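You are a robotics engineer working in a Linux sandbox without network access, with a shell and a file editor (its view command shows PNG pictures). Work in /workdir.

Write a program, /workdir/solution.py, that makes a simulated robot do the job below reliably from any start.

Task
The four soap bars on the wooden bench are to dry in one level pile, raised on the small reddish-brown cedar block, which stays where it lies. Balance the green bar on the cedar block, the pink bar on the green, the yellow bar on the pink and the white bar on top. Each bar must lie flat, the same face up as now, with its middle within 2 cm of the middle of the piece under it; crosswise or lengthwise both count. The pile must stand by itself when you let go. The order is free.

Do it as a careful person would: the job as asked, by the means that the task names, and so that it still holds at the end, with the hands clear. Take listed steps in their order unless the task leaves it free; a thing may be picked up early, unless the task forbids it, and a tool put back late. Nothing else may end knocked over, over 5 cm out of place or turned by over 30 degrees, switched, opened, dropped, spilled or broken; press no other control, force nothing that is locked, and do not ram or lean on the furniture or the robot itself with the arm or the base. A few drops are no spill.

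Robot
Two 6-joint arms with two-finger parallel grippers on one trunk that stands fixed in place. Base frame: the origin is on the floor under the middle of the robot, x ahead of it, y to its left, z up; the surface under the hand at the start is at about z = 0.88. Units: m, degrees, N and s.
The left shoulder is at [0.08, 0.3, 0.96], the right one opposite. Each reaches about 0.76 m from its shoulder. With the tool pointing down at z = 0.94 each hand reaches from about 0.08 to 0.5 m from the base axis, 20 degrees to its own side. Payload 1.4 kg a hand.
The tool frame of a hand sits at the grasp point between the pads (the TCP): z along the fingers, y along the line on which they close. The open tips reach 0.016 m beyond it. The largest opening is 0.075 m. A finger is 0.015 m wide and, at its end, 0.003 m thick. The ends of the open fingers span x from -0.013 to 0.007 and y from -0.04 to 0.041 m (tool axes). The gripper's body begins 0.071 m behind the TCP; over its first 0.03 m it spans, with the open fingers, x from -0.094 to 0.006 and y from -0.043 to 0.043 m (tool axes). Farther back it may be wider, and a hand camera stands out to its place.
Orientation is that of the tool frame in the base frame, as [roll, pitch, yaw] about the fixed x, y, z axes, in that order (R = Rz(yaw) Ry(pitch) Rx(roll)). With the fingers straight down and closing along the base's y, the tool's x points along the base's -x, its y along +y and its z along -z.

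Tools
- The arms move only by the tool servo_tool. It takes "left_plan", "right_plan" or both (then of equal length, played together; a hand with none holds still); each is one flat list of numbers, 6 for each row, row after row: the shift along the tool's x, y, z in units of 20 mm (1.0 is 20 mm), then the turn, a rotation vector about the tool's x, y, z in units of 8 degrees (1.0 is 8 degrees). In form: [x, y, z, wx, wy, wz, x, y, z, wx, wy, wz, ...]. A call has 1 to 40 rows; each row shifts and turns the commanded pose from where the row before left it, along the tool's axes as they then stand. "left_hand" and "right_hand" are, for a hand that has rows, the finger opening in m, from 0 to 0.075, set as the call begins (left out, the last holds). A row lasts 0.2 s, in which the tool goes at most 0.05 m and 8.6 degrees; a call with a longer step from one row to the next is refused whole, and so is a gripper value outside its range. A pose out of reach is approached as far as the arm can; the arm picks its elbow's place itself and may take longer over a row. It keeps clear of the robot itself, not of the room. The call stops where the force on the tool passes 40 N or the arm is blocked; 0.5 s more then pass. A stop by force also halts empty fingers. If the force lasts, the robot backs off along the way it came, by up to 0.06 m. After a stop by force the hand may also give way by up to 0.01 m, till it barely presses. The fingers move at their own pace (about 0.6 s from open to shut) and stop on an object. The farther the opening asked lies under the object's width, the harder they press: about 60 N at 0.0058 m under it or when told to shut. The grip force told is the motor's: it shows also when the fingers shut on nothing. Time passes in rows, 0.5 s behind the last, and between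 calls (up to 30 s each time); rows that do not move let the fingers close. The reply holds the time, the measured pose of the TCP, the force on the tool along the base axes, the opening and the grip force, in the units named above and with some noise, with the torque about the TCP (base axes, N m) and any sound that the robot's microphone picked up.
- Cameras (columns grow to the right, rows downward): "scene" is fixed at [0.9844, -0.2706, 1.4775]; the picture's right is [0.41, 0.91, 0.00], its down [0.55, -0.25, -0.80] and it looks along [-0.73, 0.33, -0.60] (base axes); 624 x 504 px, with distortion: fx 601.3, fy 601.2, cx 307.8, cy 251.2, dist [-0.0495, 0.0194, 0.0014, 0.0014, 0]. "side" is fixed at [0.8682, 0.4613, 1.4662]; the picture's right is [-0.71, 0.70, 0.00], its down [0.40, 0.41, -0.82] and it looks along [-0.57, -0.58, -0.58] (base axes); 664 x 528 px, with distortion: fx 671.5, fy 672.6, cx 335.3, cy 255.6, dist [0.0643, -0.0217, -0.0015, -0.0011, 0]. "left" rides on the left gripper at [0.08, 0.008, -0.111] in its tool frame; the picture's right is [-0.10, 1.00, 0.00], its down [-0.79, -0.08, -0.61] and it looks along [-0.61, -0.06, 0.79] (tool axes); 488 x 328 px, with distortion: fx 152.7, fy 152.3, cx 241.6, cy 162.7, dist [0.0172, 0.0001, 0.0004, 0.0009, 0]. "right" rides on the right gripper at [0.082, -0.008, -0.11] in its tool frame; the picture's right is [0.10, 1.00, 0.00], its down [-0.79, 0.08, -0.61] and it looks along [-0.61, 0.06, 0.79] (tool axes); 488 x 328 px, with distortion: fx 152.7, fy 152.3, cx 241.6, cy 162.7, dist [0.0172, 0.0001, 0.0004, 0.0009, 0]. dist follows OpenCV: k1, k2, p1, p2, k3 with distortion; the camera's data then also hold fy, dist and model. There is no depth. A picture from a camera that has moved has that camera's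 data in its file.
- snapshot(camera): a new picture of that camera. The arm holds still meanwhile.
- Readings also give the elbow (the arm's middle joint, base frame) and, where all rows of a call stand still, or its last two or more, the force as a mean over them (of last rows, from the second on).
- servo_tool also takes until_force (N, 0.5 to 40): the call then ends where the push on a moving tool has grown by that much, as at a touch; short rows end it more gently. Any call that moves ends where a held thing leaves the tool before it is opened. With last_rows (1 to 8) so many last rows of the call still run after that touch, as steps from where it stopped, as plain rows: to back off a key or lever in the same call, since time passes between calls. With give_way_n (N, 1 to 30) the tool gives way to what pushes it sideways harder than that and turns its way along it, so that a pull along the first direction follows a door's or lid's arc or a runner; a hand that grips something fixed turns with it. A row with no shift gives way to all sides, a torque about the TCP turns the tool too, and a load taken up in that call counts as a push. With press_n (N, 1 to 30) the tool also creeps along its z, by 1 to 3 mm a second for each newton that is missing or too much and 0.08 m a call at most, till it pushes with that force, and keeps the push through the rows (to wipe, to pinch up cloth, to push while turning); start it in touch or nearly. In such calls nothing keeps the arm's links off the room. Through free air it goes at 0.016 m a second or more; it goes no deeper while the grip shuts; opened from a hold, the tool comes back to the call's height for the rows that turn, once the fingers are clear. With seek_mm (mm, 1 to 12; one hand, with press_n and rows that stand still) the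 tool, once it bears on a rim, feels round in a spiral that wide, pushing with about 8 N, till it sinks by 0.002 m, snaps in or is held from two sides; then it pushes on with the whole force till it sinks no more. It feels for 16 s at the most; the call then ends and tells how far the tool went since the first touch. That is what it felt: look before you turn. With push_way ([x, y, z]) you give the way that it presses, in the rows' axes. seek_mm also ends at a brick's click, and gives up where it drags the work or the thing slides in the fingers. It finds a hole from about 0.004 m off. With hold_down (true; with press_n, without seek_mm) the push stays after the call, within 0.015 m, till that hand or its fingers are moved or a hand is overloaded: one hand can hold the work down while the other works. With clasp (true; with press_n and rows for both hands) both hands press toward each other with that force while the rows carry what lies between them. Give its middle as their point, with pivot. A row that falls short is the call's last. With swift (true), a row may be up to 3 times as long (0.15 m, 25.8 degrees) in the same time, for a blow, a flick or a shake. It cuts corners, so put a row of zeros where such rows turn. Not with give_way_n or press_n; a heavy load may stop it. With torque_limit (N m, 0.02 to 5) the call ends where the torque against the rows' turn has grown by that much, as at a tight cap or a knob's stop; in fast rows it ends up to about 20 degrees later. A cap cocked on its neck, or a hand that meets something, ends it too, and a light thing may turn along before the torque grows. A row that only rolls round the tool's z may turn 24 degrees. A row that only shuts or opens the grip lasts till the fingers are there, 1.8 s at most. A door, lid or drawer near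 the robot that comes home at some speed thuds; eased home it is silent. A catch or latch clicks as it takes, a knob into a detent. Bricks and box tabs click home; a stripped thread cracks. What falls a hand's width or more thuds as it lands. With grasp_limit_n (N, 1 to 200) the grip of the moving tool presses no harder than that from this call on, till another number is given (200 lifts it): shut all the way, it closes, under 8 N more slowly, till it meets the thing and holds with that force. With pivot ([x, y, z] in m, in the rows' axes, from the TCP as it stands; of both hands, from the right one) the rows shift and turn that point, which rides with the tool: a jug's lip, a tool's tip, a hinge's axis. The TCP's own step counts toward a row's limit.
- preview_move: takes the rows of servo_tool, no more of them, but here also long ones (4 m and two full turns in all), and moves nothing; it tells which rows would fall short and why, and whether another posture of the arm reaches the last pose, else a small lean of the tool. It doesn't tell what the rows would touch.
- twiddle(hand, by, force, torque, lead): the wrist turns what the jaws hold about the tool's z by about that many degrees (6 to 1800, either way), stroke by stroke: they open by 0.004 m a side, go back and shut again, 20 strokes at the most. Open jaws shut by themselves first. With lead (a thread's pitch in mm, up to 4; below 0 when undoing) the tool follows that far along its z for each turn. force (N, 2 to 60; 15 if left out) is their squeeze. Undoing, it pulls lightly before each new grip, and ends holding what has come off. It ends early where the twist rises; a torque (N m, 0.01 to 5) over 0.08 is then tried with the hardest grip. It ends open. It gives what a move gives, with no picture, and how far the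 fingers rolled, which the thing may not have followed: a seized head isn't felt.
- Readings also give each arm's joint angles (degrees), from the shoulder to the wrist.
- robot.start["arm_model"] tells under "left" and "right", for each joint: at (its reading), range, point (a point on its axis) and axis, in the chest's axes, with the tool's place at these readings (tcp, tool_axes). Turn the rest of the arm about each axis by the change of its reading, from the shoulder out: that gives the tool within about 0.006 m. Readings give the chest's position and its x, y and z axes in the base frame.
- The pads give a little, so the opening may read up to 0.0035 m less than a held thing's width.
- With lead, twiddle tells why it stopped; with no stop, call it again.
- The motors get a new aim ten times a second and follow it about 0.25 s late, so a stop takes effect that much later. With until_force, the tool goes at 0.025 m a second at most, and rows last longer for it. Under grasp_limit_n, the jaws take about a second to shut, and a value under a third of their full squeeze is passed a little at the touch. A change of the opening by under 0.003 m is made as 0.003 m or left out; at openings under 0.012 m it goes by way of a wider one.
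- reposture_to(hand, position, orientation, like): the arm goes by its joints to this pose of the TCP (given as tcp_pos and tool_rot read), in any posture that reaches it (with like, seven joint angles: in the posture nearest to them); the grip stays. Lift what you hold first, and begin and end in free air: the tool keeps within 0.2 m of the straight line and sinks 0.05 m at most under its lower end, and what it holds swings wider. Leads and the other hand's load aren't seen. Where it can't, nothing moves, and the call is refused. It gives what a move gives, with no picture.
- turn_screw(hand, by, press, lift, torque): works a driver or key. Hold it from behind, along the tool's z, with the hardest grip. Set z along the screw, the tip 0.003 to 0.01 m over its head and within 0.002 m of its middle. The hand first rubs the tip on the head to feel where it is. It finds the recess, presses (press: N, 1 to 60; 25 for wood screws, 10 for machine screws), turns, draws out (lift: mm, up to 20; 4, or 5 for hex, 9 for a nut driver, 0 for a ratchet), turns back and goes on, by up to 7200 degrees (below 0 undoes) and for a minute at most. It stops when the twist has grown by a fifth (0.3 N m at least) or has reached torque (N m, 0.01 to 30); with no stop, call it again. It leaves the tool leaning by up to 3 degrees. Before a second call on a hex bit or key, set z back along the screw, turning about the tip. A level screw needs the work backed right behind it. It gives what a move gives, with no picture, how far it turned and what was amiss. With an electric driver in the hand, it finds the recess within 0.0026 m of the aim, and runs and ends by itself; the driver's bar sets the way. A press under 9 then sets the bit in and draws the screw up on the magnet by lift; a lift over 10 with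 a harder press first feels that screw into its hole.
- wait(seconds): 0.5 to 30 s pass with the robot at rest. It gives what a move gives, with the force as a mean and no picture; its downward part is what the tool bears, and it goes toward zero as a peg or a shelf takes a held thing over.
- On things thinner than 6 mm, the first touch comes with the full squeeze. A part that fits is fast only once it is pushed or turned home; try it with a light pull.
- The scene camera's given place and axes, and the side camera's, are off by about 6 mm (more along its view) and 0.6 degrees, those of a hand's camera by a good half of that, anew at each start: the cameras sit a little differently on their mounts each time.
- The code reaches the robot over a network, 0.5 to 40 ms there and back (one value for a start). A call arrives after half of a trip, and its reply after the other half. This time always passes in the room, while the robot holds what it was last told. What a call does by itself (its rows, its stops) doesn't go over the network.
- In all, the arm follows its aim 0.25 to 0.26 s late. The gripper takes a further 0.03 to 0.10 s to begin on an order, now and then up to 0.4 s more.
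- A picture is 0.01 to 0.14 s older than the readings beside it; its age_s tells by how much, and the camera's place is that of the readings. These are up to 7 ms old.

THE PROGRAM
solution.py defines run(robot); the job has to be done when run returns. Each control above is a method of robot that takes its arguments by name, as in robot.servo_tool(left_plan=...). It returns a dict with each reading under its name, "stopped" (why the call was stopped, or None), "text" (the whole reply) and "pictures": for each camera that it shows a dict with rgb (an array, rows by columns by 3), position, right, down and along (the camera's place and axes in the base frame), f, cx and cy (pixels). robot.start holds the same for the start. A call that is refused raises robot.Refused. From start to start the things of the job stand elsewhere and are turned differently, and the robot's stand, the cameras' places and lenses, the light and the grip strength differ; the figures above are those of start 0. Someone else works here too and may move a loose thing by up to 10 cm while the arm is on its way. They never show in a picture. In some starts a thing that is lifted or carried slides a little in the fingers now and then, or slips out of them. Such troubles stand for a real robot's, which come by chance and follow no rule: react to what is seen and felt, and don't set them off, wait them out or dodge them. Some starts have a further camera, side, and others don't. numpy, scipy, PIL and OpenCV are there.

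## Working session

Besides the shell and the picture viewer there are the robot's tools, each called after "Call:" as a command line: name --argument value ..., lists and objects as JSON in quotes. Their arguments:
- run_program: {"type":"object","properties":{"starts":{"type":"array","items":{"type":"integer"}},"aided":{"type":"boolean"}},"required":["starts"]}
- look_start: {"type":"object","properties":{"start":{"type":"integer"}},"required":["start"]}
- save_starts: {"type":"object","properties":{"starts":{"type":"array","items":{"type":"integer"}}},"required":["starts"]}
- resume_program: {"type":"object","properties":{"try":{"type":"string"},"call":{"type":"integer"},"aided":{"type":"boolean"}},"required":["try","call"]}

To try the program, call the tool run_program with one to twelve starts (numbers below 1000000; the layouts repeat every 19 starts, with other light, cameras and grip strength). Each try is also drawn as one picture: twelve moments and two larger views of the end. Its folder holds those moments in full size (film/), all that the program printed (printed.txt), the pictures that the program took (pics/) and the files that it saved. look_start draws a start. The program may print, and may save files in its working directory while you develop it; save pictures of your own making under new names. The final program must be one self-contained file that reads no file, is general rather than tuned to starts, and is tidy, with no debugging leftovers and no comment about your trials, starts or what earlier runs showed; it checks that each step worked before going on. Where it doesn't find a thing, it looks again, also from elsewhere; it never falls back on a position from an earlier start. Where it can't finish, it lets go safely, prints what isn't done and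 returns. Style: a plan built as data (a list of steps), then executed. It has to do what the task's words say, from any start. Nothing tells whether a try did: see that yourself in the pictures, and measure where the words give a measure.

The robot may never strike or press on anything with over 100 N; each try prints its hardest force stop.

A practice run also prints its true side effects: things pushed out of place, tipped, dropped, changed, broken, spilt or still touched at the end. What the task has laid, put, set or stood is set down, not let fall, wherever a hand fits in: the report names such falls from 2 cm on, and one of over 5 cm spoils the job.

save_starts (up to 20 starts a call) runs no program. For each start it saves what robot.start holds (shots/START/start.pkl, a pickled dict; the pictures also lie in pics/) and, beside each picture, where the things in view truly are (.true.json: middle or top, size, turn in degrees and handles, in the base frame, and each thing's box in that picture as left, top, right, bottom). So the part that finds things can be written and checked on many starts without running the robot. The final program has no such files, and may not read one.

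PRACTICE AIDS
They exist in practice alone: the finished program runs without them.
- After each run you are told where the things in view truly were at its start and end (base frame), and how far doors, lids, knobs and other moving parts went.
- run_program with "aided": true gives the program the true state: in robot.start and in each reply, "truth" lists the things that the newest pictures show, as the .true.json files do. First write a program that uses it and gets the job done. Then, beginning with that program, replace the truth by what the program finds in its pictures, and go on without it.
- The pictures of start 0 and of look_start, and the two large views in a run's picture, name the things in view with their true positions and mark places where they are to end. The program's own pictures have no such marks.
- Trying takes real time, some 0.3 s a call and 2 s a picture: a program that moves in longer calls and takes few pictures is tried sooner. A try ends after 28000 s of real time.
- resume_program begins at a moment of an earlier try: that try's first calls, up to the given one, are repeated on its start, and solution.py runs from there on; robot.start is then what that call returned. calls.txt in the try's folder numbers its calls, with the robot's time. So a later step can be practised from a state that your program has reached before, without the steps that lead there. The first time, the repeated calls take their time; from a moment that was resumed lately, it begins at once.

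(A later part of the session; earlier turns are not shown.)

```bash
cd /workdir; ls; wc -l src/*.py; cat src/d_plan.py
```

```text
arm.py
build.sh
c2.py
c3.py
c4.py
c5.py
c6.py
c7.py
cal.py
col.py
crop.py
ed.py
endm.py
faces.pkl
faces_21.pkl
final.py
joints.py
kin.py
lk.py
m.png
m1.png
m2.png
mc.pkl
mkres.py
mont.py
ov.py
ov0.png
ov12.png
ov18.png
ov6.png
pics
reach.py
reach2.py
rp.py
runs
sh.py
shots
sol_v1.py
sol_v2.py
solution.py
src
src_v2
src_v3
src_v4
src_v5
src_v6
start0
state_013_start33_88.txt
state_014_start24_151.txt
state_014_start37_122.txt
state_014_start37_93.txt
t_det.py
t_f5.py
t_face.py
t_face2.py
t_face3.py
t_face4.py
t_mc.py
t_plan.py
t_rp.py
t_seat.py
t_sl.py
t_turn.py
t_up.py
tips.py
tips2.py
vis.py
z.png
z.py
  226 src/a_geom.py
  368 src/b_see.py
  302 src/c_world.py
  294 src/d_plan.py
  133 src/e_arm.py
  286 src/f_work.py
  155 src/z_debug.py
 1764 total


# ---------------------------------------------------------------- the plan

PAD = np.array([-0.003, 0, 0.008])
TIP_GAP = 0.005
CENTRED = 0.011
MOST_SHIFTS = 6
# Turned this far and set on its end, a lying bar goes on over by itself; so does a standing one.
TURN_OVER, LEAN_OVER = 116 * DEG, 38 * DEG
EASY_ROOM = np.array([15, 15, 35, 15, 15, 15]) * DEG


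@dataclass(frozen=True)
class Grip:
    """How the hand stands to a bar: from which end, how tilted, leaning and skewed, how far behind its middle."""
    end: int
    tilt: int
    lean: int = 0
    skew: int = 0
    back: float = 0.0
    opening: float = WIDE_OPEN

    def on_bar(self):
        axes = pointing((self.end + self.skew) * DEG, self.tilt * DEG, self.lean * DEG)
        lowest = min((finger_points(self.opening, side) @ axes[2]).min() for side in (1, -1))
        x, y, _ = axes @ PAD
        height = (0.003 if self.lean else TIP_GAP) - HALF[BARS[0]][2] - lowest
        return frame(axes, (-self.back * np.cos(self.end * DEG) - x, -y, height))

    @property
    def in_hand(self):
        """Where the bar lies in the tool's frame once the jaws have lined it up."""
        return inv(self.on_bar) @ frame(rot_z(self.skew * DEG))

    @property
    def cost(self):
        return (abs(self.tilt - 25) / 25 + max(0, self.tilt - 40) / 14 + abs(self.lean) / 3 + abs(self.skew) / 6
                + 40 * abs(self.back) + 50 * (WIDE_OPEN - self.opening))


@dataclass(frozen=True)
class Step:
    """One thing to do with a bar: "pile" it, "shift" it on the bench, "turn" it over, or "lay" it down."""
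    action: str
    bar: str
    hand: str
    grip: Grip
    start: np.ndarray
    goal: np.ndarray
    cost: float = 0.0

    @property
    def onto(self):
        return under(self.bar) if self.action == "pile" else None


@dataclass(frozen=True)
class Margins:
    """Room to keep from loose bars, from the pile and from the joints' limits; the turns allowed on the pile."""
    bar: float
    pile: float
    joint: float
    turns: range


ROOMY = Margins(0.007, 0.016, 3 * DEG, range(0, 360, 90))
TIGHT = Margins(0.004, 0.008, 1 * DEG, range(0, 360, 90))
ASKEW = Margins(0.004, 0.008, 1 * DEG, range(0, 360, 15))
LEAST = Margins(0.001, 0.004, -2 * DEG, range(0, 360, 15))
PLAIN_GRIPS = sorted((Grip(*choice) for choice in itertools.product(
    (0, 180), range(5, 55, 5), (0,), (0,), (0, 0.009, 0.017), (WIDE_OPEN, 0.064))), key=lambda grip: grip.cost)
ALL_GRIPS = sorted((Grip(*choice) for choice in itertools.product(
    (0, 180), (-15, 0, 15, 25, 35, 45), (0, -5, 5, -10, 10, -15, 15), (0, -8, 8, -15, 15, -22, 22),
    (0, -0.012, 0.015), (WIDE_OPEN, 0.064))), key=lambda grip: grip.cost)
TURNING_GRIPS = [Grip(end, 50, back=0.025, opening=opening) for end in (0, 180) for opening in (WIDE_OPEN, 0.064)]
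LAYING_GRIPS = [Grip(*choice) for choice in itertools.product((0, 180), (0, 15, 30, 45), (0,), (0, -25, 25))]
SPOTS = box(np.arange(0.42, 0.55, 0.03), np.arange(-0.3, 0.31, 0.03), np.arange(-75, 91, 15) * DEG)


def under(bar):
    return PIECES[PIECES.index(bar) - 1]


def tool_at(bar, pose, grip):
    """The tool's pose for a grip: round a lying bar, or astride the top of a standing one."""
    if stands(pose):
        pose = frame(rot_z(np.arctan2(pose[0, 2], -pose[1, 2])), (*pose[:2, 3], top_of(bar, pose) - 0.008))
    return pose @ grip.on_bar


def piled(poses, tolerance=CENTRED):
    """The pieces that stand in the pile as they should, from the block up."""
    pile = [BLOCK] if BLOCK in poses else []
    for bar in BARS if pile else ():
        below = pile[-1]
        if (bar not in poses or slant_of(poses[bar]) > 5 * DEG or apart(poses[bar], poses[below]) > tolerance
                or abs(poses[bar][2, 3] - HALF[bar][2] - top_of(below, poses[below])) > 0.006):
            break
        pile.append(bar)
    return pile


class Planner:
    """Chooses hands, grips and places that are within reach and keep given margins."""

    def __init__(self, world, margins, failed=()):
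        self.offsets, self.margins, self.failed = world.offsets, margins, failed
        self.upside_down = world.upside_down()
        self.clearance = 0.004 * cv2.distanceTransform(1 - world.clutter(), cv2.DIST_L2, 3)

    def strain(self, hand, tool):
        """A cost that grows toward the joints' limits, and is infinite beyond them."""
        q = inverse(hand, tool) - self.offsets[hand]
        room = np.minimum(q - JOINT_LOW, JOINT_HIGH - q)
        return np.inf if room.min() < self.margins.joint else 2 * (np.maximum(0, 1 - room / EASY_ROOM) ** 2).sum()

    def crowding(self, points, poses, ignored):
        """The same for how near points of the hand and its load come to other things."""
        pile, cost = piled(poses), 0.0
        for name, pose in poses.items():
            if name not in ignored:
                margin = self.margins.pile if name in pile[1:] else self.margins.bar
                gap = gap_to(name, pose, points)
                cost += np.inf if gap < margin else max(0, 1 - (gap - margin) / 0.012)
        low = points[(points[:, 2] < BENCH + 0.035) & (points[:, 0] > PAST_EDGE)]
        return cost + 4 * max(0, 1 - self.clearance[cells(low)].min(initial=1) / 0.012)

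    def pick_cost(self, bar, hand, grip, poses):
        tool = tool_at(bar, poses[bar], grip)
        cost = grip.cost + self.strain(hand, tool)
        if cost == np.inf:
            return cost
        cost += sum(0.7 + (step.grip.tilt == grip.tilt) for step in self.failed if (step.bar, step.hand) == (bar, hand))
        points = carry(tool, hand_points(grip.opening))
        if points[:, 2].min() < BENCH or gap_to(bar, poses[bar], points) < 0.004:
            return np.inf
        beneath = [name for name in poses if rests_on(bar, poses[bar], name, poses[name])]
        return cost + self.crowding(points, poses, [bar] + beneath)

    def place_cost(self, bar, hand, in_hand, opening, goal, poses, ignored):
        tool = goal @ inv(in_hand)
        cost = self.strain(hand, tool)
        if cost == np.inf:
            return cost
        points = carry(tool, hand_points(opening))
        if points[:, 2].min() < lowest_of(bar, goal) - 0.002:
            return np.inf
        return cost + self.crowding(np.vstack([points, carry(goal, underside(bar))]), poses, [bar] + ignored)

    def best_on_pile(self, bar, hand, in_hand, opening, poses):
        """The cost and pose of the best way to lay a bar on the pile."""
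        below = list(PIECES[:PIECES.index(bar)])
        goals = [pile_goal(bar, poses, yaw_of(poses[below[-1]]) + turn * DEG) for turn in self.margins.turns]
        costs = [self.place_cost(bar, hand, in_hand, opening, goal, poses, below) + 3 * (turn % 90 > 0)
                 for goal, turn in zip(goals, self.margins.turns)]
        return min(costs), goals[int(np.argmin(costs))] if min(costs) < np.inf else None

    def to_pile(self, bar, poses):
        """The best step that takes a bar straight to the pile, or None."""
        best, step = np.inf, None
        for grip, hand in itertools.product(PLAIN_GRIPS, HANDS):
            cost = self.pick_cost(bar, hand, grip, poses) if grip.cost < best else np.inf
            if cost < best:
                more, goal = self.best_on_pile(bar, hand, grip.in_hand, grip.opening, poses)
                if cost + more < best:
                    best = cost + more
                    step = Step("pile", bar, hand, grip, poses[bar], goal, best)
        return step

    def free_spots(self, bar, poses):
        """Poses on bare wood with room around them, the nearest and roomiest first."""
        halo, spots = underside(bar) * (1.3, 1.6, 1), []
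        for x, y, yaw in SPOTS:
            goal = lying(bar, x, y, yaw)
            points = carry(goal, halo)
            if self.clearance[cells(points)].all():
                room = min(gap_to(name, pose, points) - (0.035 if name in piled(poses) else 0)
                           for name, pose in poses.items() if name != bar)
                if room > self.margins.bar:
                    spots.append((apart(goal, poses[bar]) - 3 * min(room, 0.03) + 0.03 * abs(yaw), goal))
        return [goal for _, goal in sorted(spots, key=lambda spot: spot[0])]

    def to_other_face(self, bar, poses):
        """A step that stands a bar on its end so that it topples onto a free spot, turned over; or None."""
        picks = [(self.pick_cost(bar, hand, grip, poses), hand, grip) for grip in TURNING_GRIPS for hand in HANDS]
        cost, hand, grip = min(picks, key=lambda pick: pick[0])
        for spot, way in itertools.product(self.free_spots(bar, poses) if cost < np.inf else (), (0, np.pi)):
            goal = spot @ frame(rot_z(way)) @ frame(rot_y(TURN_OVER) @ rot_z(grip.end * DEG), (-0.025, 0, 0))
            goal = on_bench(bar, goal)
            if self.place_cost(bar, hand, grip.in_hand, grip.opening, goal, poses, []) < 0.7:
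                return Step("turn", bar, hand, grip, poses[bar], goal, cost)
        return None

    def to_flat(self, bar, poses):
        """A step that leans a standing bar over to where there is room, or None."""
        steps, pose = [], poses[bar]
        for grip, hand, side in itertools.product(LAYING_GRIPS, HANDS, (1, -1)):
            tool = tool_at(bar, pose, grip)
            way = side * tool[:3, 1]
            foot = frame(rot_z(np.arctan2(way[1], way[0])), (*pose[:2, 3], BENCH)) @ shift(HALF[bar][2])
            goal = foot @ frame(rot_y(LEAN_OVER), (0, 0, 0.003)) @ inv(foot) @ pose
            landing = corners(bar, foot @ frame(rot_y(90 * DEG)) @ inv(foot) @ pose)
            cost = (self.pick_cost(bar, hand, grip, poses) + min(20, self.crowding(landing, poses, [bar]))
                    + self.place_cost(bar, hand, inv(tool) @ pose, grip.opening, goal, poses, []))
            if cost < np.inf:
                steps.append(Step("lay", bar, hand, grip, pose, goal, cost))
        return min(steps, key=lambda step: step.cost, default=None)

    def onward(self, bar, poses):
        if stands(poses[bar]):
            return self.to_flat(bar, poses)
        return self.to_other_face(bar, poses) if bar in self.upside_down else self.to_pile(bar, poses)

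    def best_on_bench(self, bar, hand, in_hand, opening, poses, spots):
        """A near spot that the hand reaches and from which the bar can easily go on to the pile."""
        pile = {BLOCK: poses[BLOCK]}
        for lower in BARS[:BARS.index(bar)]:
            pile[lower] = pile_goal(lower, pile, yaw_of(pile[BLOCK]))
        reached = (goal for goal in itertools.chain(spots, (goal @ frame(rot_z(np.pi)) for goal in spots))
                   if self.place_cost(bar, hand, in_hand, opening, goal, poses, []) < 1)
        reached = list(itertools.islice(reached, 60))
        onward = filter(None, (self.onward(bar, {**poses, **pile, bar: goal}) for goal in reached))
        onward = list(itertools.islice(onward, 20))
        if onward:
            return min(onward, key=lambda step: step.cost + 5 * apart(step.start, poses[bar])).start
        return min(reached, key=lambda goal: apart(goal, poses[BLOCK]), default=None)

    def to_bench(self, bar, poses):
        """A step that takes a bar, with any grip, to a handier place on the bench, or None."""
        if stands(poses[bar]) or any(rests_on(name, pose, bar, poses[bar]) for name, pose in poses.items()):
            return None
        picks = []
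        for grip in ALL_GRIPS:
            if picks and grip.cost > min(pick[0] for pick in picks):
                break
            costs = [(self.pick_cost(bar, hand, grip, poses), hand, grip) for hand in HANDS]
            picks += [pick for pick in costs if pick[0] < np.inf]
        spots = self.free_spots(bar, poses) if picks else []
        for _, hand, grip in sorted(picks, key=lambda pick: pick[0])[:4]:
            goal = self.best_on_bench(bar, hand, grip.in_hand, grip.opening, poses, spots)
            if goal is not None:
                return Step("shift", bar, hand, grip, poses[bar], goal)
        return None

    def stacking(self, poses):
        """Steps straight to the pile, or up to one that rights a bar; and the bar that stops them, if any."""
        steps, poses = [], dict(poses)
        upright = {name: pose for name, pose in poses.items() if name not in self.upside_down}
        for bar in BARS[len(piled(upright)) - 1:]:
            on_top = [name for name in BARS if name != bar and any(
                rests_on(name, poses[name], lower, poses[lower]) for lower in (bar, under(bar)))]
            step = None if on_top else self.onward(bar, poses)
            if step is None:
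                return steps, max(on_top, key=lambda name: poses[name][2, 3], default=bar)
            steps.append(step)
            if step.action != "pile":
                break
            poses[bar] = step.goal
        return steps, None

    def plan(self, poses, unpiling):
        """Steps that first shift awkward bars, with unpiling also piled ones, and then build the pile; or None."""
        shifts, poses = [], dict(poses)
        while len(shifts) <= MOST_SHIFTS:
            steps, stuck = self.stacking(poses)
            if stuck is None:
                return shifts + steps
            moved = [step.bar for step in shifts]
            loose = [bar for bar in BARS if (unpiling or bar == stuck or bar not in piled(poses))
                     and apart(poses[bar], poses[stuck]) < 0.16]
            loose.sort(key=lambda bar: (moved.count(bar), apart(poses[bar], poses[stuck])))
            step = next(filter(None, (self.to_bench(bar, poses) for bar in loose if moved.count(bar) < 2)), None)
            if step is None:
                break
            shifts.append(step)
            poses[step.bar] = step.goal
        return None


def pile_goal(bar, poses, yaw):
    """A bar's place on the pile: between the middles of the block and of the piece under it."""
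    below = poses[under(bar)]
    return lying(bar, *(below[:2, 3] + poses[BLOCK][:2, 3]) / 2, yaw, top_of(under(bar), below))


def make_plan(world, failed):
    """The list of steps from the present state on: the safest that does the job, else what can be piled at once."""
    for unpiling, margins in itertools.product((False, True), (ROOMY, TIGHT, ASKEW)):
        steps = Planner(world, margins, failed).plan(world.poses(), unpiling)
        if steps is not None:
            return steps
    return Planner(world, ASKEW, failed).stacking(world.poses())[0]
```

```bash
cd /workdir; cat src/f_work.py
```

```text
# ---------------------------------------------------------------- the job

GRIP_FORCE = 30
PARKED = np.array([40, -15, 112, 66, 0, 0]) * DEG
# Places to look from: x, y toward the hand's own side, and the hand's yaw and tilt.
LOOKOUTS = ((0.42, 0.14, -25, 15), (0.36, 0.28, 0, 10), (0.50, 0.05, -20, 30), (0.36, 0.05, -50, 10),
            (0.52, 0.28, 0, 30))
MOST_PLANS, MOST_FAILURES = 20, 8


class Worker:
    """Looks at the bench and carries out the steps of a plan."""

    def __init__(self, robot):
        self.robot, self.world = robot, World(robot.start)
        self.arms = {hand: Arm(robot, self.world, hand) for hand in HANDS}
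        self.fixed = [camera for camera in FIXED_CAMERAS if camera in robot.start["pictures"]]
        self.parked = set()
        self.step = None  # the step that was begun last
        self.failed = []  # the steps that went wrong other than by a slip
        self.sightings = {}  # the best merit of each piece since the hand last set out

    def look(self, *cameras):
        for camera in cameras:
            view = View(camera, self.robot.snapshot(camera=camera)["pictures"][camera])
            for name, score in self.world.see(view).items():
                self.sightings[name] = max(score, self.sightings.get(name, 0))

    def park(self, hand):
        if hand not in self.parked:
            self.arms[hand].travel(PARKED * (HANDS[hand], 1, 1, 1, 1, 1))
            self.parked.add(hand)

    def use(self, hand):
        """The arm of that hand, with the other one out of its way."""
        for other in HANDS.keys() - {hand}:
            self.park(other)
        self.parked.discard(hand)
        return self.arms[hand]

    def look_from(self, hand, lookout):
        x, y, yaw, tilt = lookout
        arm, side = self.use(hand), HANDS[hand]
        arm.travel(arm.posture_for(frame(pointing(side * yaw * DEG, tilt * DEG), (x, side * y, BENCH + 0.14))))
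        self.look(hand)

    def get_ready(self):
        """Lift the hands over the bench, and get to know the cameras, the arms and the pieces."""
        for camera in self.fixed:
            self.world.see(View(camera, self.robot.start["pictures"][camera]))
        for hand, arm in self.arms.items():
            arm.follow([arm.posture_for(shift(-0.02, 0, 0.1) @ self.world.tool(hand))], 0.025)
            self.park(hand)
        self.look(*self.fixed)
        for hand in HANDS:
            self.look_from(hand, LOOKOUTS[0])

    def unsure(self, level):
        return [name for name in PIECES if not self.world.trusted(name, level)]

    def survey(self):
        """Tell whether every piece is found: with the fixed cameras, and if need be from one lookout after another."""
        for _ in range(3):
            self.sightings = {}
            self.look(*self.fixed)
            for name, score in self.sightings.items():
                if score < SEEN:
                    self.world.doubt(name)
            if not self.unsure(SURE):
                break
        for count, (lookout, hand) in enumerate(itertools.product(LOOKOUTS, HANDS)):
            if self.unsure(SURE if count < 2 else FAIR):
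                self.look_from(hand, lookout)
        if self.unsure(SEEN):
            print("Not found: " + ", ".join(self.unsure(SEEN)) + ".")
        elif self.step is None:
            self.world.note_fixtures()
        return not self.unsure(SEEN)

    def grasp_posture(self, step):
        """The posture for a step's grip, if that still suits the bar as it now lies."""
        pose = self.world.pose(step.bar)
        if pose[:3, 0] @ step.start[:3, 0] < 0:
            pose = pose @ frame(rot_z(np.pi))
        poses = {**self.world.poses(), step.bar: pose}
        if (apart(pose, step.start) > 0.025 or pose[:3, 0] @ step.start[:3, 0] < np.cos(20 * DEG)
                or Planner(self.world, LEAST).pick_cost(step.bar, step.hand, step.grip, poses) == np.inf):
            raise Setback(f"the {step.bar} bar does not lie as planned")
        return inverse(step.hand, tool_at(step.bar, pose, step.grip))

    def hover_to_take(self, step):
        """Bring the open hand over a bar, and line it up by sight."""
        arm = self.use(step.hand)
        arm.opening = step.grip.opening
        arm.travel(raised(step.hand, self.grasp_posture(step), 0.055))
        self.world.loosen(step.bar, (0.002, 0.002, 0, 0, 0, 2 * DEG))
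        self.sightings = {}
        self.look(step.hand, *self.fixed)
        for height in (0.034, 0.030, 0.027, 0.027):
            arm.approach(self.grasp_posture(step), height)
            self.look(step.hand)
            if self.sightings.get(step.bar, 0) > SEEN and arm.aside(self.grasp_posture(step)) < 0.003:
                break
        if self.sightings.get(step.bar, 0) <= SEEN:
            raise Setback(f"the {step.bar} bar is not to be seen under the hand")
        if arm.aside(self.grasp_posture(step)) > 0.005:
            raise Setback(f"the hand did not get over the {step.bar} bar")
        if step.action == ("pile" if step.bar in self.world.upside_down() else "turn"):
            raise Setback(f"the {step.bar} bar lies on its other face")

    def take(self, step):
        """Lower the fingers round a bar, shut them on it and lift it."""
        arm, world = self.arms[step.hand], self.world
        arm.approach(self.grasp_posture(step), 0.001, free=False)
        for last in (False, False, True):
            self.look(step.hand)
            posture = self.grasp_posture(step)
            height = arm.above(posture)
            if last or height > 0.013 or -0.003 < height < 0.0025 and arm.aside(posture) < 0.004:
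                break
            arm.learn(np.zeros(6), arm.way)
            arm.approach(posture, 0, free=False)
        if height > 0.006 or arm.aside(posture) > 0.007:
            raise Setback(f"the fingers did not get round the {step.bar} bar")
        arm.set_jaws(0.0, grasp_limit_n=GRIP_FORCE)
        if abs(world.widths[step.hand] - BAR_WIDTH) > 0.006:
            raise Setback(f"the fingers did not shut on the {step.bar} bar")
        world.attach(step.bar, step.hand, step.grip.lean != 0)
        self.look(step.hand)
        arm.rise(0.042)
        self.look(step.hand)

    def goal_for(self, step, goal):
        """The goal brought up to date; another one if the bar's place in the fingers rules it out."""
        poses, hold = self.world.poses(), (step.bar, step.hand, self.world.places[step.bar], step.grip.opening)
        below = list(PIECES[:PIECES.index(step.bar)]) if step.onto else []
        if step.onto:
            if piled(self.world.resting(), 0.015) != below:
                raise Setback("the pile is not as it was")
            goal = pile_goal(step.bar, poses, yaw_of(goal))
        for option in (goal, goal @ frame(rot_z(np.pi))):
            if Planner(self.world, LEAST).place_cost(*hold, option, poses, below) < np.inf:
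                return option
        planner = Planner(self.world, TIGHT if step.onto and len(self.failed) < 2 else ASKEW)
        goal = (planner.best_on_pile(*hold, poses)[1] if step.onto
                else planner.best_on_bench(*hold, poses, planner.free_spots(step.bar, poses)))
        if goal is None:
            raise Setback(f"the {step.bar} bar cannot be set down as it is held")
        return goal

    def posture_to_put(self, step, goal):
        return inverse(step.hand, goal @ inv(self.world.places[step.bar]))

    def hover_to_put(self, step):
        """Carry the held bar over its goal, line it up by sight, and tell that goal."""
        arm, goal = self.arms[step.hand], self.goal_for(step, step.goal)
        arm.travel(raised(step.hand, self.posture_to_put(step, goal), 0.025))
        self.sightings = {}
        self.look(step.hand, *self.fixed)
        for height in (0.014, 0.010, 0.007, 0.007, 0.007, None):
            goal = self.goal_for(step, goal)
            posture = self.posture_to_put(step, goal)
            if height is None or arm.aside(posture) < 0.002 and arm.above(posture) < 0.018:
                break
            if arm.aside(posture) > 0.02:
                arm.travel(raised(step.hand, posture, 0.025))
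            else:
                arm.approach(posture, height)
            self.look(step.hand)
        if self.sightings.get(step.onto, 1) < 0.2:
            raise Setback(f"the {step.onto} piece is not to be seen under the {step.bar} bar")
        if arm.aside(posture) > 0.006:
            raise Setback(f"the {step.bar} bar did not get over its place")
        return goal

    def put(self, step):
        """Lower the held bar onto its goal till it rests, let go, and see that it stays there."""
        arm, world, goal = self.arms[step.hand], self.world, self.hover_to_put(step)
        height = arm.above(self.posture_to_put(step, goal))
        for depth in (0.002, 0.004, 0.006):
            arm.approach(self.posture_to_put(step, goal), -depth, free=False)
            self.look(step.hand)
            before, height = height, arm.above(self.posture_to_put(step, goal))
            if height < 0.001 or height > before - 0.001:
                break
        if height > 0.006:
            raise Setback(f"the {step.bar} bar did not get down to its place")
        arm.set_jaws(step.grip.opening)
        world.detach(lowest_of(step.bar, goal))
        arm.rise(0.05)
        if stands(goal):
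            self.check_toppled(step)
            return
        self.sightings = {}
        self.look(step.hand, *self.fixed)
        if self.sightings.get(step.bar, 1) < 0.2 or norm(world.pose(step.bar)[:3, 3] - goal[:3, 3]) > CENTRED:
            raise Setback(f"the {step.bar} bar has not stayed where it was laid")

    def lay_down(self, step):
        """Grip a standing bar by its faces, lean it past its balance and let go."""
        arm, posture = self.arms[step.hand], self.grasp_posture(step)
        tool = forward(step.hand, posture)
        lean = untwist(inv(tool) @ step.goal @ inv(step.start) @ tool)
        arm.approach(posture, 0, free=False)
        arm.set_jaws(0.0, grasp_limit_n=GRIP_FORCE)
        if abs(self.world.widths[step.hand] - 2 * HALF[step.bar][2]) > 0.006:
            raise Setback(f"the fingers did not shut on the {step.bar} bar")
        arm.follow([inverse(step.hand, tool @ twist(share * lean)) for share in (0.25, 0.5, 0.75, 1)], 0.008, False)
        arm.set_jaws(step.grip.opening)
        self.check_toppled(step)

    def check_toppled(self, step):
        self.world.lose(step.bar)
        self.free_hands()
        if self.survey() and stands(self.world.pose(step.bar)):
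            raise Setback(f"the {step.bar} bar still stands")

    def unload(self):
        """Lay the held bar back on the bench; failing that, lower it onto whatever is under it and let go."""
        world, step = self.world, self.step
        with contextlib.suppress(Setback):
            self.put(replace(step, action="shift", goal=lying(step.bar, *step.start[:2, 3], yaw_of(step.start))))
        if world.held:
            arm, pose = self.arms[step.hand], world.pose(step.bar)
            floor = max([BENCH] + [top_of(name, place) for name, place in world.resting().items()
                                   if apart(place, pose) < 0.05])
            with contextlib.suppress(Setback):
                arm.rise(floor - lowest_of(step.bar, pose) - 0.003)
            world.lose(step.bar)

    def free_hands(self):
        """Put down what is held, open the fingers, lift the hands clear and park them."""
        if self.world.held:
            self.unload()
        for hand in HANDS.keys() - self.parked:
            arm = self.arms[hand]
            if arm.opening == 0:
                arm.set_jaws(0.068)
            arm.rise(arm.headroom(self.world.posture(hand)) + 0.01)
            arm.opening = WIDE_OPEN
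            self.park(hand)

    def carry_out(self, plan):
        for self.step in plan:
            try:
                self.hover_to_take(self.step)
                if self.step.action == "lay":
                    self.lay_down(self.step)
                else:
                    self.take(self.step)
                    self.put(self.step)
            except Slip:
                raise
            except Setback:
                self.failed.append(self.step)
                self.world.doubt(self.step.bar)
                raise

    def build(self):
        """Plan and work, and plan anew after each setback, till the pile stands or nothing more can be done."""
        with contextlib.suppress(Setback):
            self.get_ready()
        for _ in range(MOST_PLANS):
            try:
                self.free_hands()
                plan = make_plan(self.world, self.failed) if self.survey() or self.survey() else []
                if not plan or len(self.failed) >= MOST_FAILURES:
                    return
                self.carry_out(plan)
            except Setback as setback:
                print(f"Setback: {setback}.")


def run(robot):
    worker = Worker(robot)
    try:
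        worker.build()
    finally:
        with contextlib.suppress(Setback):
            worker.free_hands()
    world = worker.world
    standing = [name for name in piled(world.resting(), 0.02) if world.trusted(name, SEEN)]
    undone = [bar for bar in BARS if bar not in standing or bar in world.upside_down()]
    print("Not in place on the pile: " + ", ".join(undone) + "." if undone else "The four bars stand on the block.")
```

```bash
cd /workdir; cat src/c_world.py
```

```text
# ---------------------------------------------------------------- the belief

FIXED_CAMERAS = ("scene", "side")
SLOTS = {key: slice(6 * index, 6 * index + 6)
         for index, key in enumerate(FIXED_CAMERAS + ("left", "right", "left arm", "right arm") + PIECES)}
EDGE_WEIGHT = 0.15
UNSURE_FLAT, UNSURE_LEANING = (0.03, 0.03, 2e-4, 0.003, 0.003, 0.3), (0.03, 0.03, 0.006, 0.1, 0.1, 0.3)


class World:
    """Where cameras, arms and pieces truly are, kept in one Kalman filter."""

    def __init__(self, start):
        self.covariance = np.eye(6 * len(SLOTS))
        self.mounts = {camera: np.eye(4) for camera in FIXED_CAMERAS + tuple(HANDS)}
        self.offsets = {hand: np.zeros(6) for hand in HANDS}
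        self.joints, self.widths = {}, {}
        self.places = {}  # in the base frame, but that of a held bar in the tool's
        self.held, self.holder = None, None
        self.merits = {}  # the best that each piece has fitted a picture where it is now
        self.faces = {}  # for each bar and camera, whether the stamp showed in each view since the bar was found
        self.first_faces = {}  # that record of a bar when it was first taken
        self.seated = set()  # the hand cameras that have been fitted to the fingers
        self.wood = {}  # for each camera, how much each cell of BENCH_GRID last looked like bare wood
        self.fixtures = np.zeros(BENCH_GRID.shape[:2])  # the cells that other things took up at first
        for camera in FIXED_CAMERAS:
            self.forget(camera, (0.008, 0.008, 0.014, 0.012, 0.012, 0.012))
        for hand, side in HANDS.items():
            self.forget(hand, (0.003, 0.003, 0.005, 0.008, 0.008, 0.008))
            self.forget(hand + " arm", [3 * DEG] * 6)
            posture = inverse(hand, frame(pointing(0, 20 * DEG), (0.45, 0.2 * side, 0.92)))
            lever = self.arm_lever(hand, posture, forward(hand, posture))
            self.condition(lever[:3], np.zeros(3), [0.008] * 3)
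        self.read(start)

    def forget(self, key, spread):
        self.covariance[SLOTS[key], :] = self.covariance[:, SLOTS[key]] = 0
        self.loosen(key, spread)

    def loosen(self, key, spread):
        self.covariance[SLOTS[key], SLOTS[key]] += np.diag(np.square(spread))

    def condition(self, levers, offsets, spread):
        gain = self.covariance @ levers.T @ inv(levers @ self.covariance @ levers.T + np.diag(np.square(spread)))
        self.covariance = self.covariance - gain @ levers @ self.covariance
        self.nudge(gain @ offsets)

    def nudge(self, step):
        self.mounts = {camera: pose @ twist(step[SLOTS[camera]]) for camera, pose in self.mounts.items()}
        self.places = {name: pose @ twist(step[SLOTS[name]]) for name, pose in self.places.items()}
        self.offsets = {hand: q + step[SLOTS[hand + " arm"]] for hand, q in self.offsets.items()}

    def arm_lever(self, hand, q, pose):
        """The small move of a frame that rides on the hand, per change of the state."""
        _, points, axes = chain(hand, q)
        lever = np.zeros((6, len(self.covariance)))
        lever[:, SLOTS[hand + " arm"]] = np.c_[np.cross(axes, pose[:3, 3] - points) @ pose[:3, :3],
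                                               axes @ pose[:3, :3]].T
        return lever

    def read(self, reading):
        """Take in the motors' readings; the offsets drift as the joints move."""
        for hand in HANDS:
            axes = Rotation.from_euler("xyz", reading[hand + "_tool_rot"], degrees=True).as_matrix()
            joints = inverse(hand, frame(axes, reading[hand + "_tcp_pos"]))
            travel = np.abs(joints - self.joints.get(hand, joints))
            self.loosen(hand + " arm", np.minimum(0.3 * travel, 0.15 * DEG + 0.01 * travel) + 0.003 * travel.max())
            self.joints[hand], self.widths[hand] = joints, reading[hand + "_width"]

    def posture(self, hand):
        return self.joints[hand] + self.offsets[hand]

    def tool(self, hand):
        return forward(hand, self.posture(hand))

    def pose(self, name):
        return self.tool(self.holder) @ self.places[name] if name == self.held else self.places[name]

    def poses(self):
        return {name: self.pose(name) for name in self.places}

    def resting(self):
        return {name: pose for name, pose in self.places.items() if name != self.held}

    def couple(self, name, hand, sign):
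        change = np.eye(len(self.covariance))
        change[SLOTS[name]] += sign * self.arm_lever(hand, self.posture(hand), self.pose(name))
        self.covariance = change @ self.covariance @ change.T

    def attach(self, name, hand, leaning):
        """The jaws have shut on a bar, which centres it and lines it up with them."""
        self.couple(name, hand, -1)
        place = inv(self.tool(hand)) @ self.places[name]
        across = np.sign(place[1, 1]) * place[:3, 1]
        turn = Rotation.from_rotvec(place[:3, 2] * (np.cross(across, (0, 1, 0)) @ place[:3, 2]))
        self.places[name] = frame(turn.as_matrix() @ place[:3, :3], place[:3, 3] * (1, 0, 1))
        self.held, self.holder = name, hand
        self.loosen(name, (0.002, 0.0015, 0.002, (8 if leaning else 2) * DEG, 2 * DEG, 2 * DEG))
        self.merits[name] = 1.0
        self.first_faces.setdefault(name, self.faces[name])

    def detach(self, floor):
        """The held bar has been let go of and lies flat at that height."""
        name, pose = self.held, self.pose(self.held)
        self.couple(name, self.holder, 1)
        self.held, self.holder = None, None
        self.places[name] = lying(name, *pose[:2, 3], yaw_of(pose), floor)
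        for index in range(SLOTS[name].start + 2, SLOTS[name].start + 5):
            self.covariance[index, :] = self.covariance[:, index] = 0
        self.loosen(name, (0.002, 0.002, 4e-4, 0.005, 0.005, 2 * DEG))

    def lose(self, name):
        self.places.pop(name, None)
        self.merits.pop(name, None)
        if name == self.held:
            self.held, self.holder = None, None

    def robot_parts(self, camera):
        parts = []
        for hand in HANDS:
            tool, points, _ = chain(hand, self.posture(hand))
            fingers = [finger_points(self.widths[hand], side) for side in (1, -1)]
            parts += [carry(tool, part) for part in fingers + [PALM, RACKS]]
            if camera != hand:
                parts += [carry(tool, part) for part in (CAMERA, STALK, HOUSING)]
                ball = box(*[(-0.035, 0.035)] * 3)
                parts += [np.vstack([ball + one, ball + other]) for one, other in zip(points[:4], points[1:])]
        return parts

    def aim(self, view):
        """Put a view's camera where it is believed to be."""
        camera = view.camera
        view.pose = view.told @ self.mounts[camera]
        if camera in HANDS:
            view.pose = self.tool(camera) @ inv(forward(camera, self.joints[camera])) @ view.pose
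        view.robot = view.mask_of(self.robot_parts(camera))

    def outline(self, view, name):
        """The expected outline of a piece or the fingers, and its shift in pixels per change of the state."""
        camera, poses = view.camera, self.poses()
        if name == "finger":
            outline, holder = FingerOutline(view, self.tool(camera), self.widths[camera]), camera
        else:
            outline, holder = Outline(view, name, poses[name], poses), self.holder if name == self.held else None
        levers = np.zeros((len(outline.points), len(self.covariance)))
        levers[:, SLOTS[camera]] = -outline.lever(view.pose)
        if name in poses:
            levers[:, SLOTS[name]] = outline.lever(poses[name])
        for hand, sign in ((holder, 1), (camera, -1)):
            if hand in HANDS:
                levers[:, SLOTS[hand + " arm"]] += sign * outline.joint_lever(*chain(hand, self.posture(hand))[1:])
        return outline, levers

    def shows_fingers(self, view):
        return view.camera in HANDS and view.camera != self.holder and self.widths[view.camera] > 0.06

    def seat(self, view):
        """Find roughly how a hand's camera sits, if the fingers stand out clearly in its view."""
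        self.aim(view)
        outline, levers = self.outline(view, "finger")
        offset, score = outline.best_seat()
        if score > 0.48:
            self.condition(levers, levers[:, SLOTS[view.camera]][:, :3] @ offset, np.full(len(levers), 2.0))
            self.seated.add(view.camera)

    def absorb(self, view, names):
        """Correct the belief so that the named pieces fit a view."""
        self.aim(view)
        if self.shows_fingers(view) and view.camera in self.seated:
            names = names + ["finger"]
        reaches = {}
        for name in names:
            outline, levers = self.outline(view, name)
            if outline.open.sum() >= 4:
                doubt = np.sqrt(((levers @ self.covariance) * levers).sum(1)[outline.open].mean())
                reaches[name] = np.clip(3 * doubt + 2, 5, 30)
        if not reaches:
            return
        prior, moved = inv(self.covariance), np.zeros(len(self.covariance))
        for share in (1, 0.8, 0.6, 0.4, 0.25, 0.12, 0, 0):
            rows = []
            for name, widest in reaches.items():
                reach = max(2, round(share * widest))
                outline, levers = self.outline(view, name)
                offsets, found = outline.measure(reach)
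                rows.append(np.c_[offsets, EDGE_WEIGHT * outline.weight, np.full(len(found), reach), levers][found])
            rows = np.vstack(rows)
            step, information = robust_step(rows[:, 3:], rows[:, 0], rows[:, 1], prior, moved, rows[:, 2])
            moved += step
            self.nudge(step)
            self.aim(view)
        self.covariance = inv(information)

    def load_on(self, name):
        resting = self.resting()
        return [other for other in resting if name in resting and rests_on(other, resting[other], name, resting[name])]

    def trusted(self, name, level):
        """Whether a piece, or one that it bears, has fitted a picture that well where it is now."""
        return self.merits.get(name, 0) >= level or any(self.trusted(other, level) for other in self.load_on(name))

    def doubt(self, name):
        """Have a piece, and those under it, be sought and confirmed anew."""
        if name in self.resting():
            self.merits[name] = 0.0
        for other in self.resting():
            if name in self.load_on(other):
                self.doubt(other)

    def upside_down(self):
        return [bar for bar, first in self.first_faces.items()
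                if {stamp_up(first), stamp_up(self.faces[bar])} == {True, False}]

    def judge(self, view):
        """The merit of each piece that a view shows well enough to tell."""
        poses, merits = self.poses(), {}
        for name, pose in poses.items():
            if (view.resolves(name, pose) and not self.load_on(name)
                    and Outline(view, name, pose, poses).open.mean() > 0.5):
                merits[name] = merit(view, name, pose, poses)
        return merits

    def needed(self, name, present):
        """The merit that another pose must have to replace the believed one, whose merit in a view is present."""
        if name not in self.places:
            return FAIR
        if self.trusted(name, SURE):
            return np.inf if present is None else max(SURE, present + 0.4)
        return SURE if self.load_on(name) else max(FAIR, self.merits[name] + 0.1, (present or 0) + 0.2)

    def seek(self, view, name, needed):
        """The best pose of a piece in a view if it has the needed merit; on a fixture it must fit all but perfectly."""
        others = {other: pose for other, pose in self.resting().items() if other != name}
        options = list(candidates(view, name, others, name in self.first_faces))
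        if name in self.places:
            options.append(slid(view, name, self.places[name], others))
        found = None
        for pose in options:
            score = merit(view, name, pose, self.poses())
            on_fixture = self.fixtures[cells(carry(pose, underside(name)))].mean() > 0.4
            if score > max(needed, 0.9 * on_fixture) and view.resolves(name, pose) and possible(name, pose, others):
                needed, found = score, pose
        return found

    def follow_slide(self, view):
        """See in a view from its own hand whether the held bar has slid down in the fingers."""
        self.aim(view)
        name, poses = self.held, self.poses()
        drop = max(np.arange(0, 0.017, 0.001),
                   key=lambda drop: Outline(view, name, shift(z=-drop) @ poses[name], poses).sharpness() - 15 * drop)
        if drop > 0.0015:
            self.places[name] = inv(self.tool(self.holder)) @ shift(z=-drop) @ poses[name]
            self.loosen(name, (0.001, 0, 0.001, 0, 2 * DEG, 0))
        self.loosen(name, (3e-4, 1e-4, 6e-4, 0.2 * DEG, 0.8 * DEG, 0.2 * DEG))

    def see(self, view):
        """Take in a picture, and tell the merits in it.  Pieces that do not fit it are sought anew."""
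        if self.shows_fingers(view) and view.camera not in self.seated:
            self.seat(view)
        for name in self.resting():
            self.loosen(name, (1e-4, 1e-4, 0, 0, 0, 0.002))
        if view.camera == self.holder:
            self.follow_slide(view)
        trial = copy.deepcopy(self)
        trial.absorb(view, list(self.places))
        merits = trial.judge(view)
        needs = {name: self.needed(name, merits.get(name)) for name in PIECES if name != self.held}
        needs = {name: needed for name, needed in needs.items() if needed < 0.95}
        if needs:
            trial = copy.deepcopy(self)
            trial.absorb(view, [name for name in self.places if name not in needs])
        for name, needed in needs.items():
            pose = trial.seek(view, name, needed)
            if pose is not None:
                self.places[name], trial.places[name], self.merits[name] = pose, pose, needed - 0.1
                self.forget(name, UNSURE_FLAT if slant_of(pose) < 5 * DEG else UNSURE_LEANING)
                self.faces[name] = {}
        self.absorb(view, list(self.places))
        merits = self.judge(view)
        for name, score in merits.items():
            self.merits[name] = max(self.merits[name], score)
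            if name in BARS and name != self.held and score > SURE:
                stamp = shows_stamp(view, name, self.places[name], self.poses())
                if stamp is not None:
                    self.faces[name].setdefault(view.camera, []).append(stamp)
        self.note_wood(view)
        return merits

    def note_wood(self, view):
        hidden = view.robot + view.mask_of([corners(name, pose) for name, pose in self.poses().items()])
        wood, shown = top_view(view, view.likeness["wood"], BENCH, hidden)
        self.wood[view.camera] = np.where(shown > 0, wood, self.wood.get(view.camera, -1))

    def note_fixtures(self):
        self.fixtures = self.clutter() * (BENCH_GRID[..., 0] > PAST_EDGE)

    def clutter(self):
        """The cells of BENCH_GRID that no camera has seen as bare wood, though some has seen them."""
        wood = np.max(list(self.wood.values()), axis=0)
        return cv2.morphologyEx(((wood >= 0) & (wood < 0.5)).astype(np.uint8), cv2.MORPH_OPEN, np.ones((2, 2)))
```

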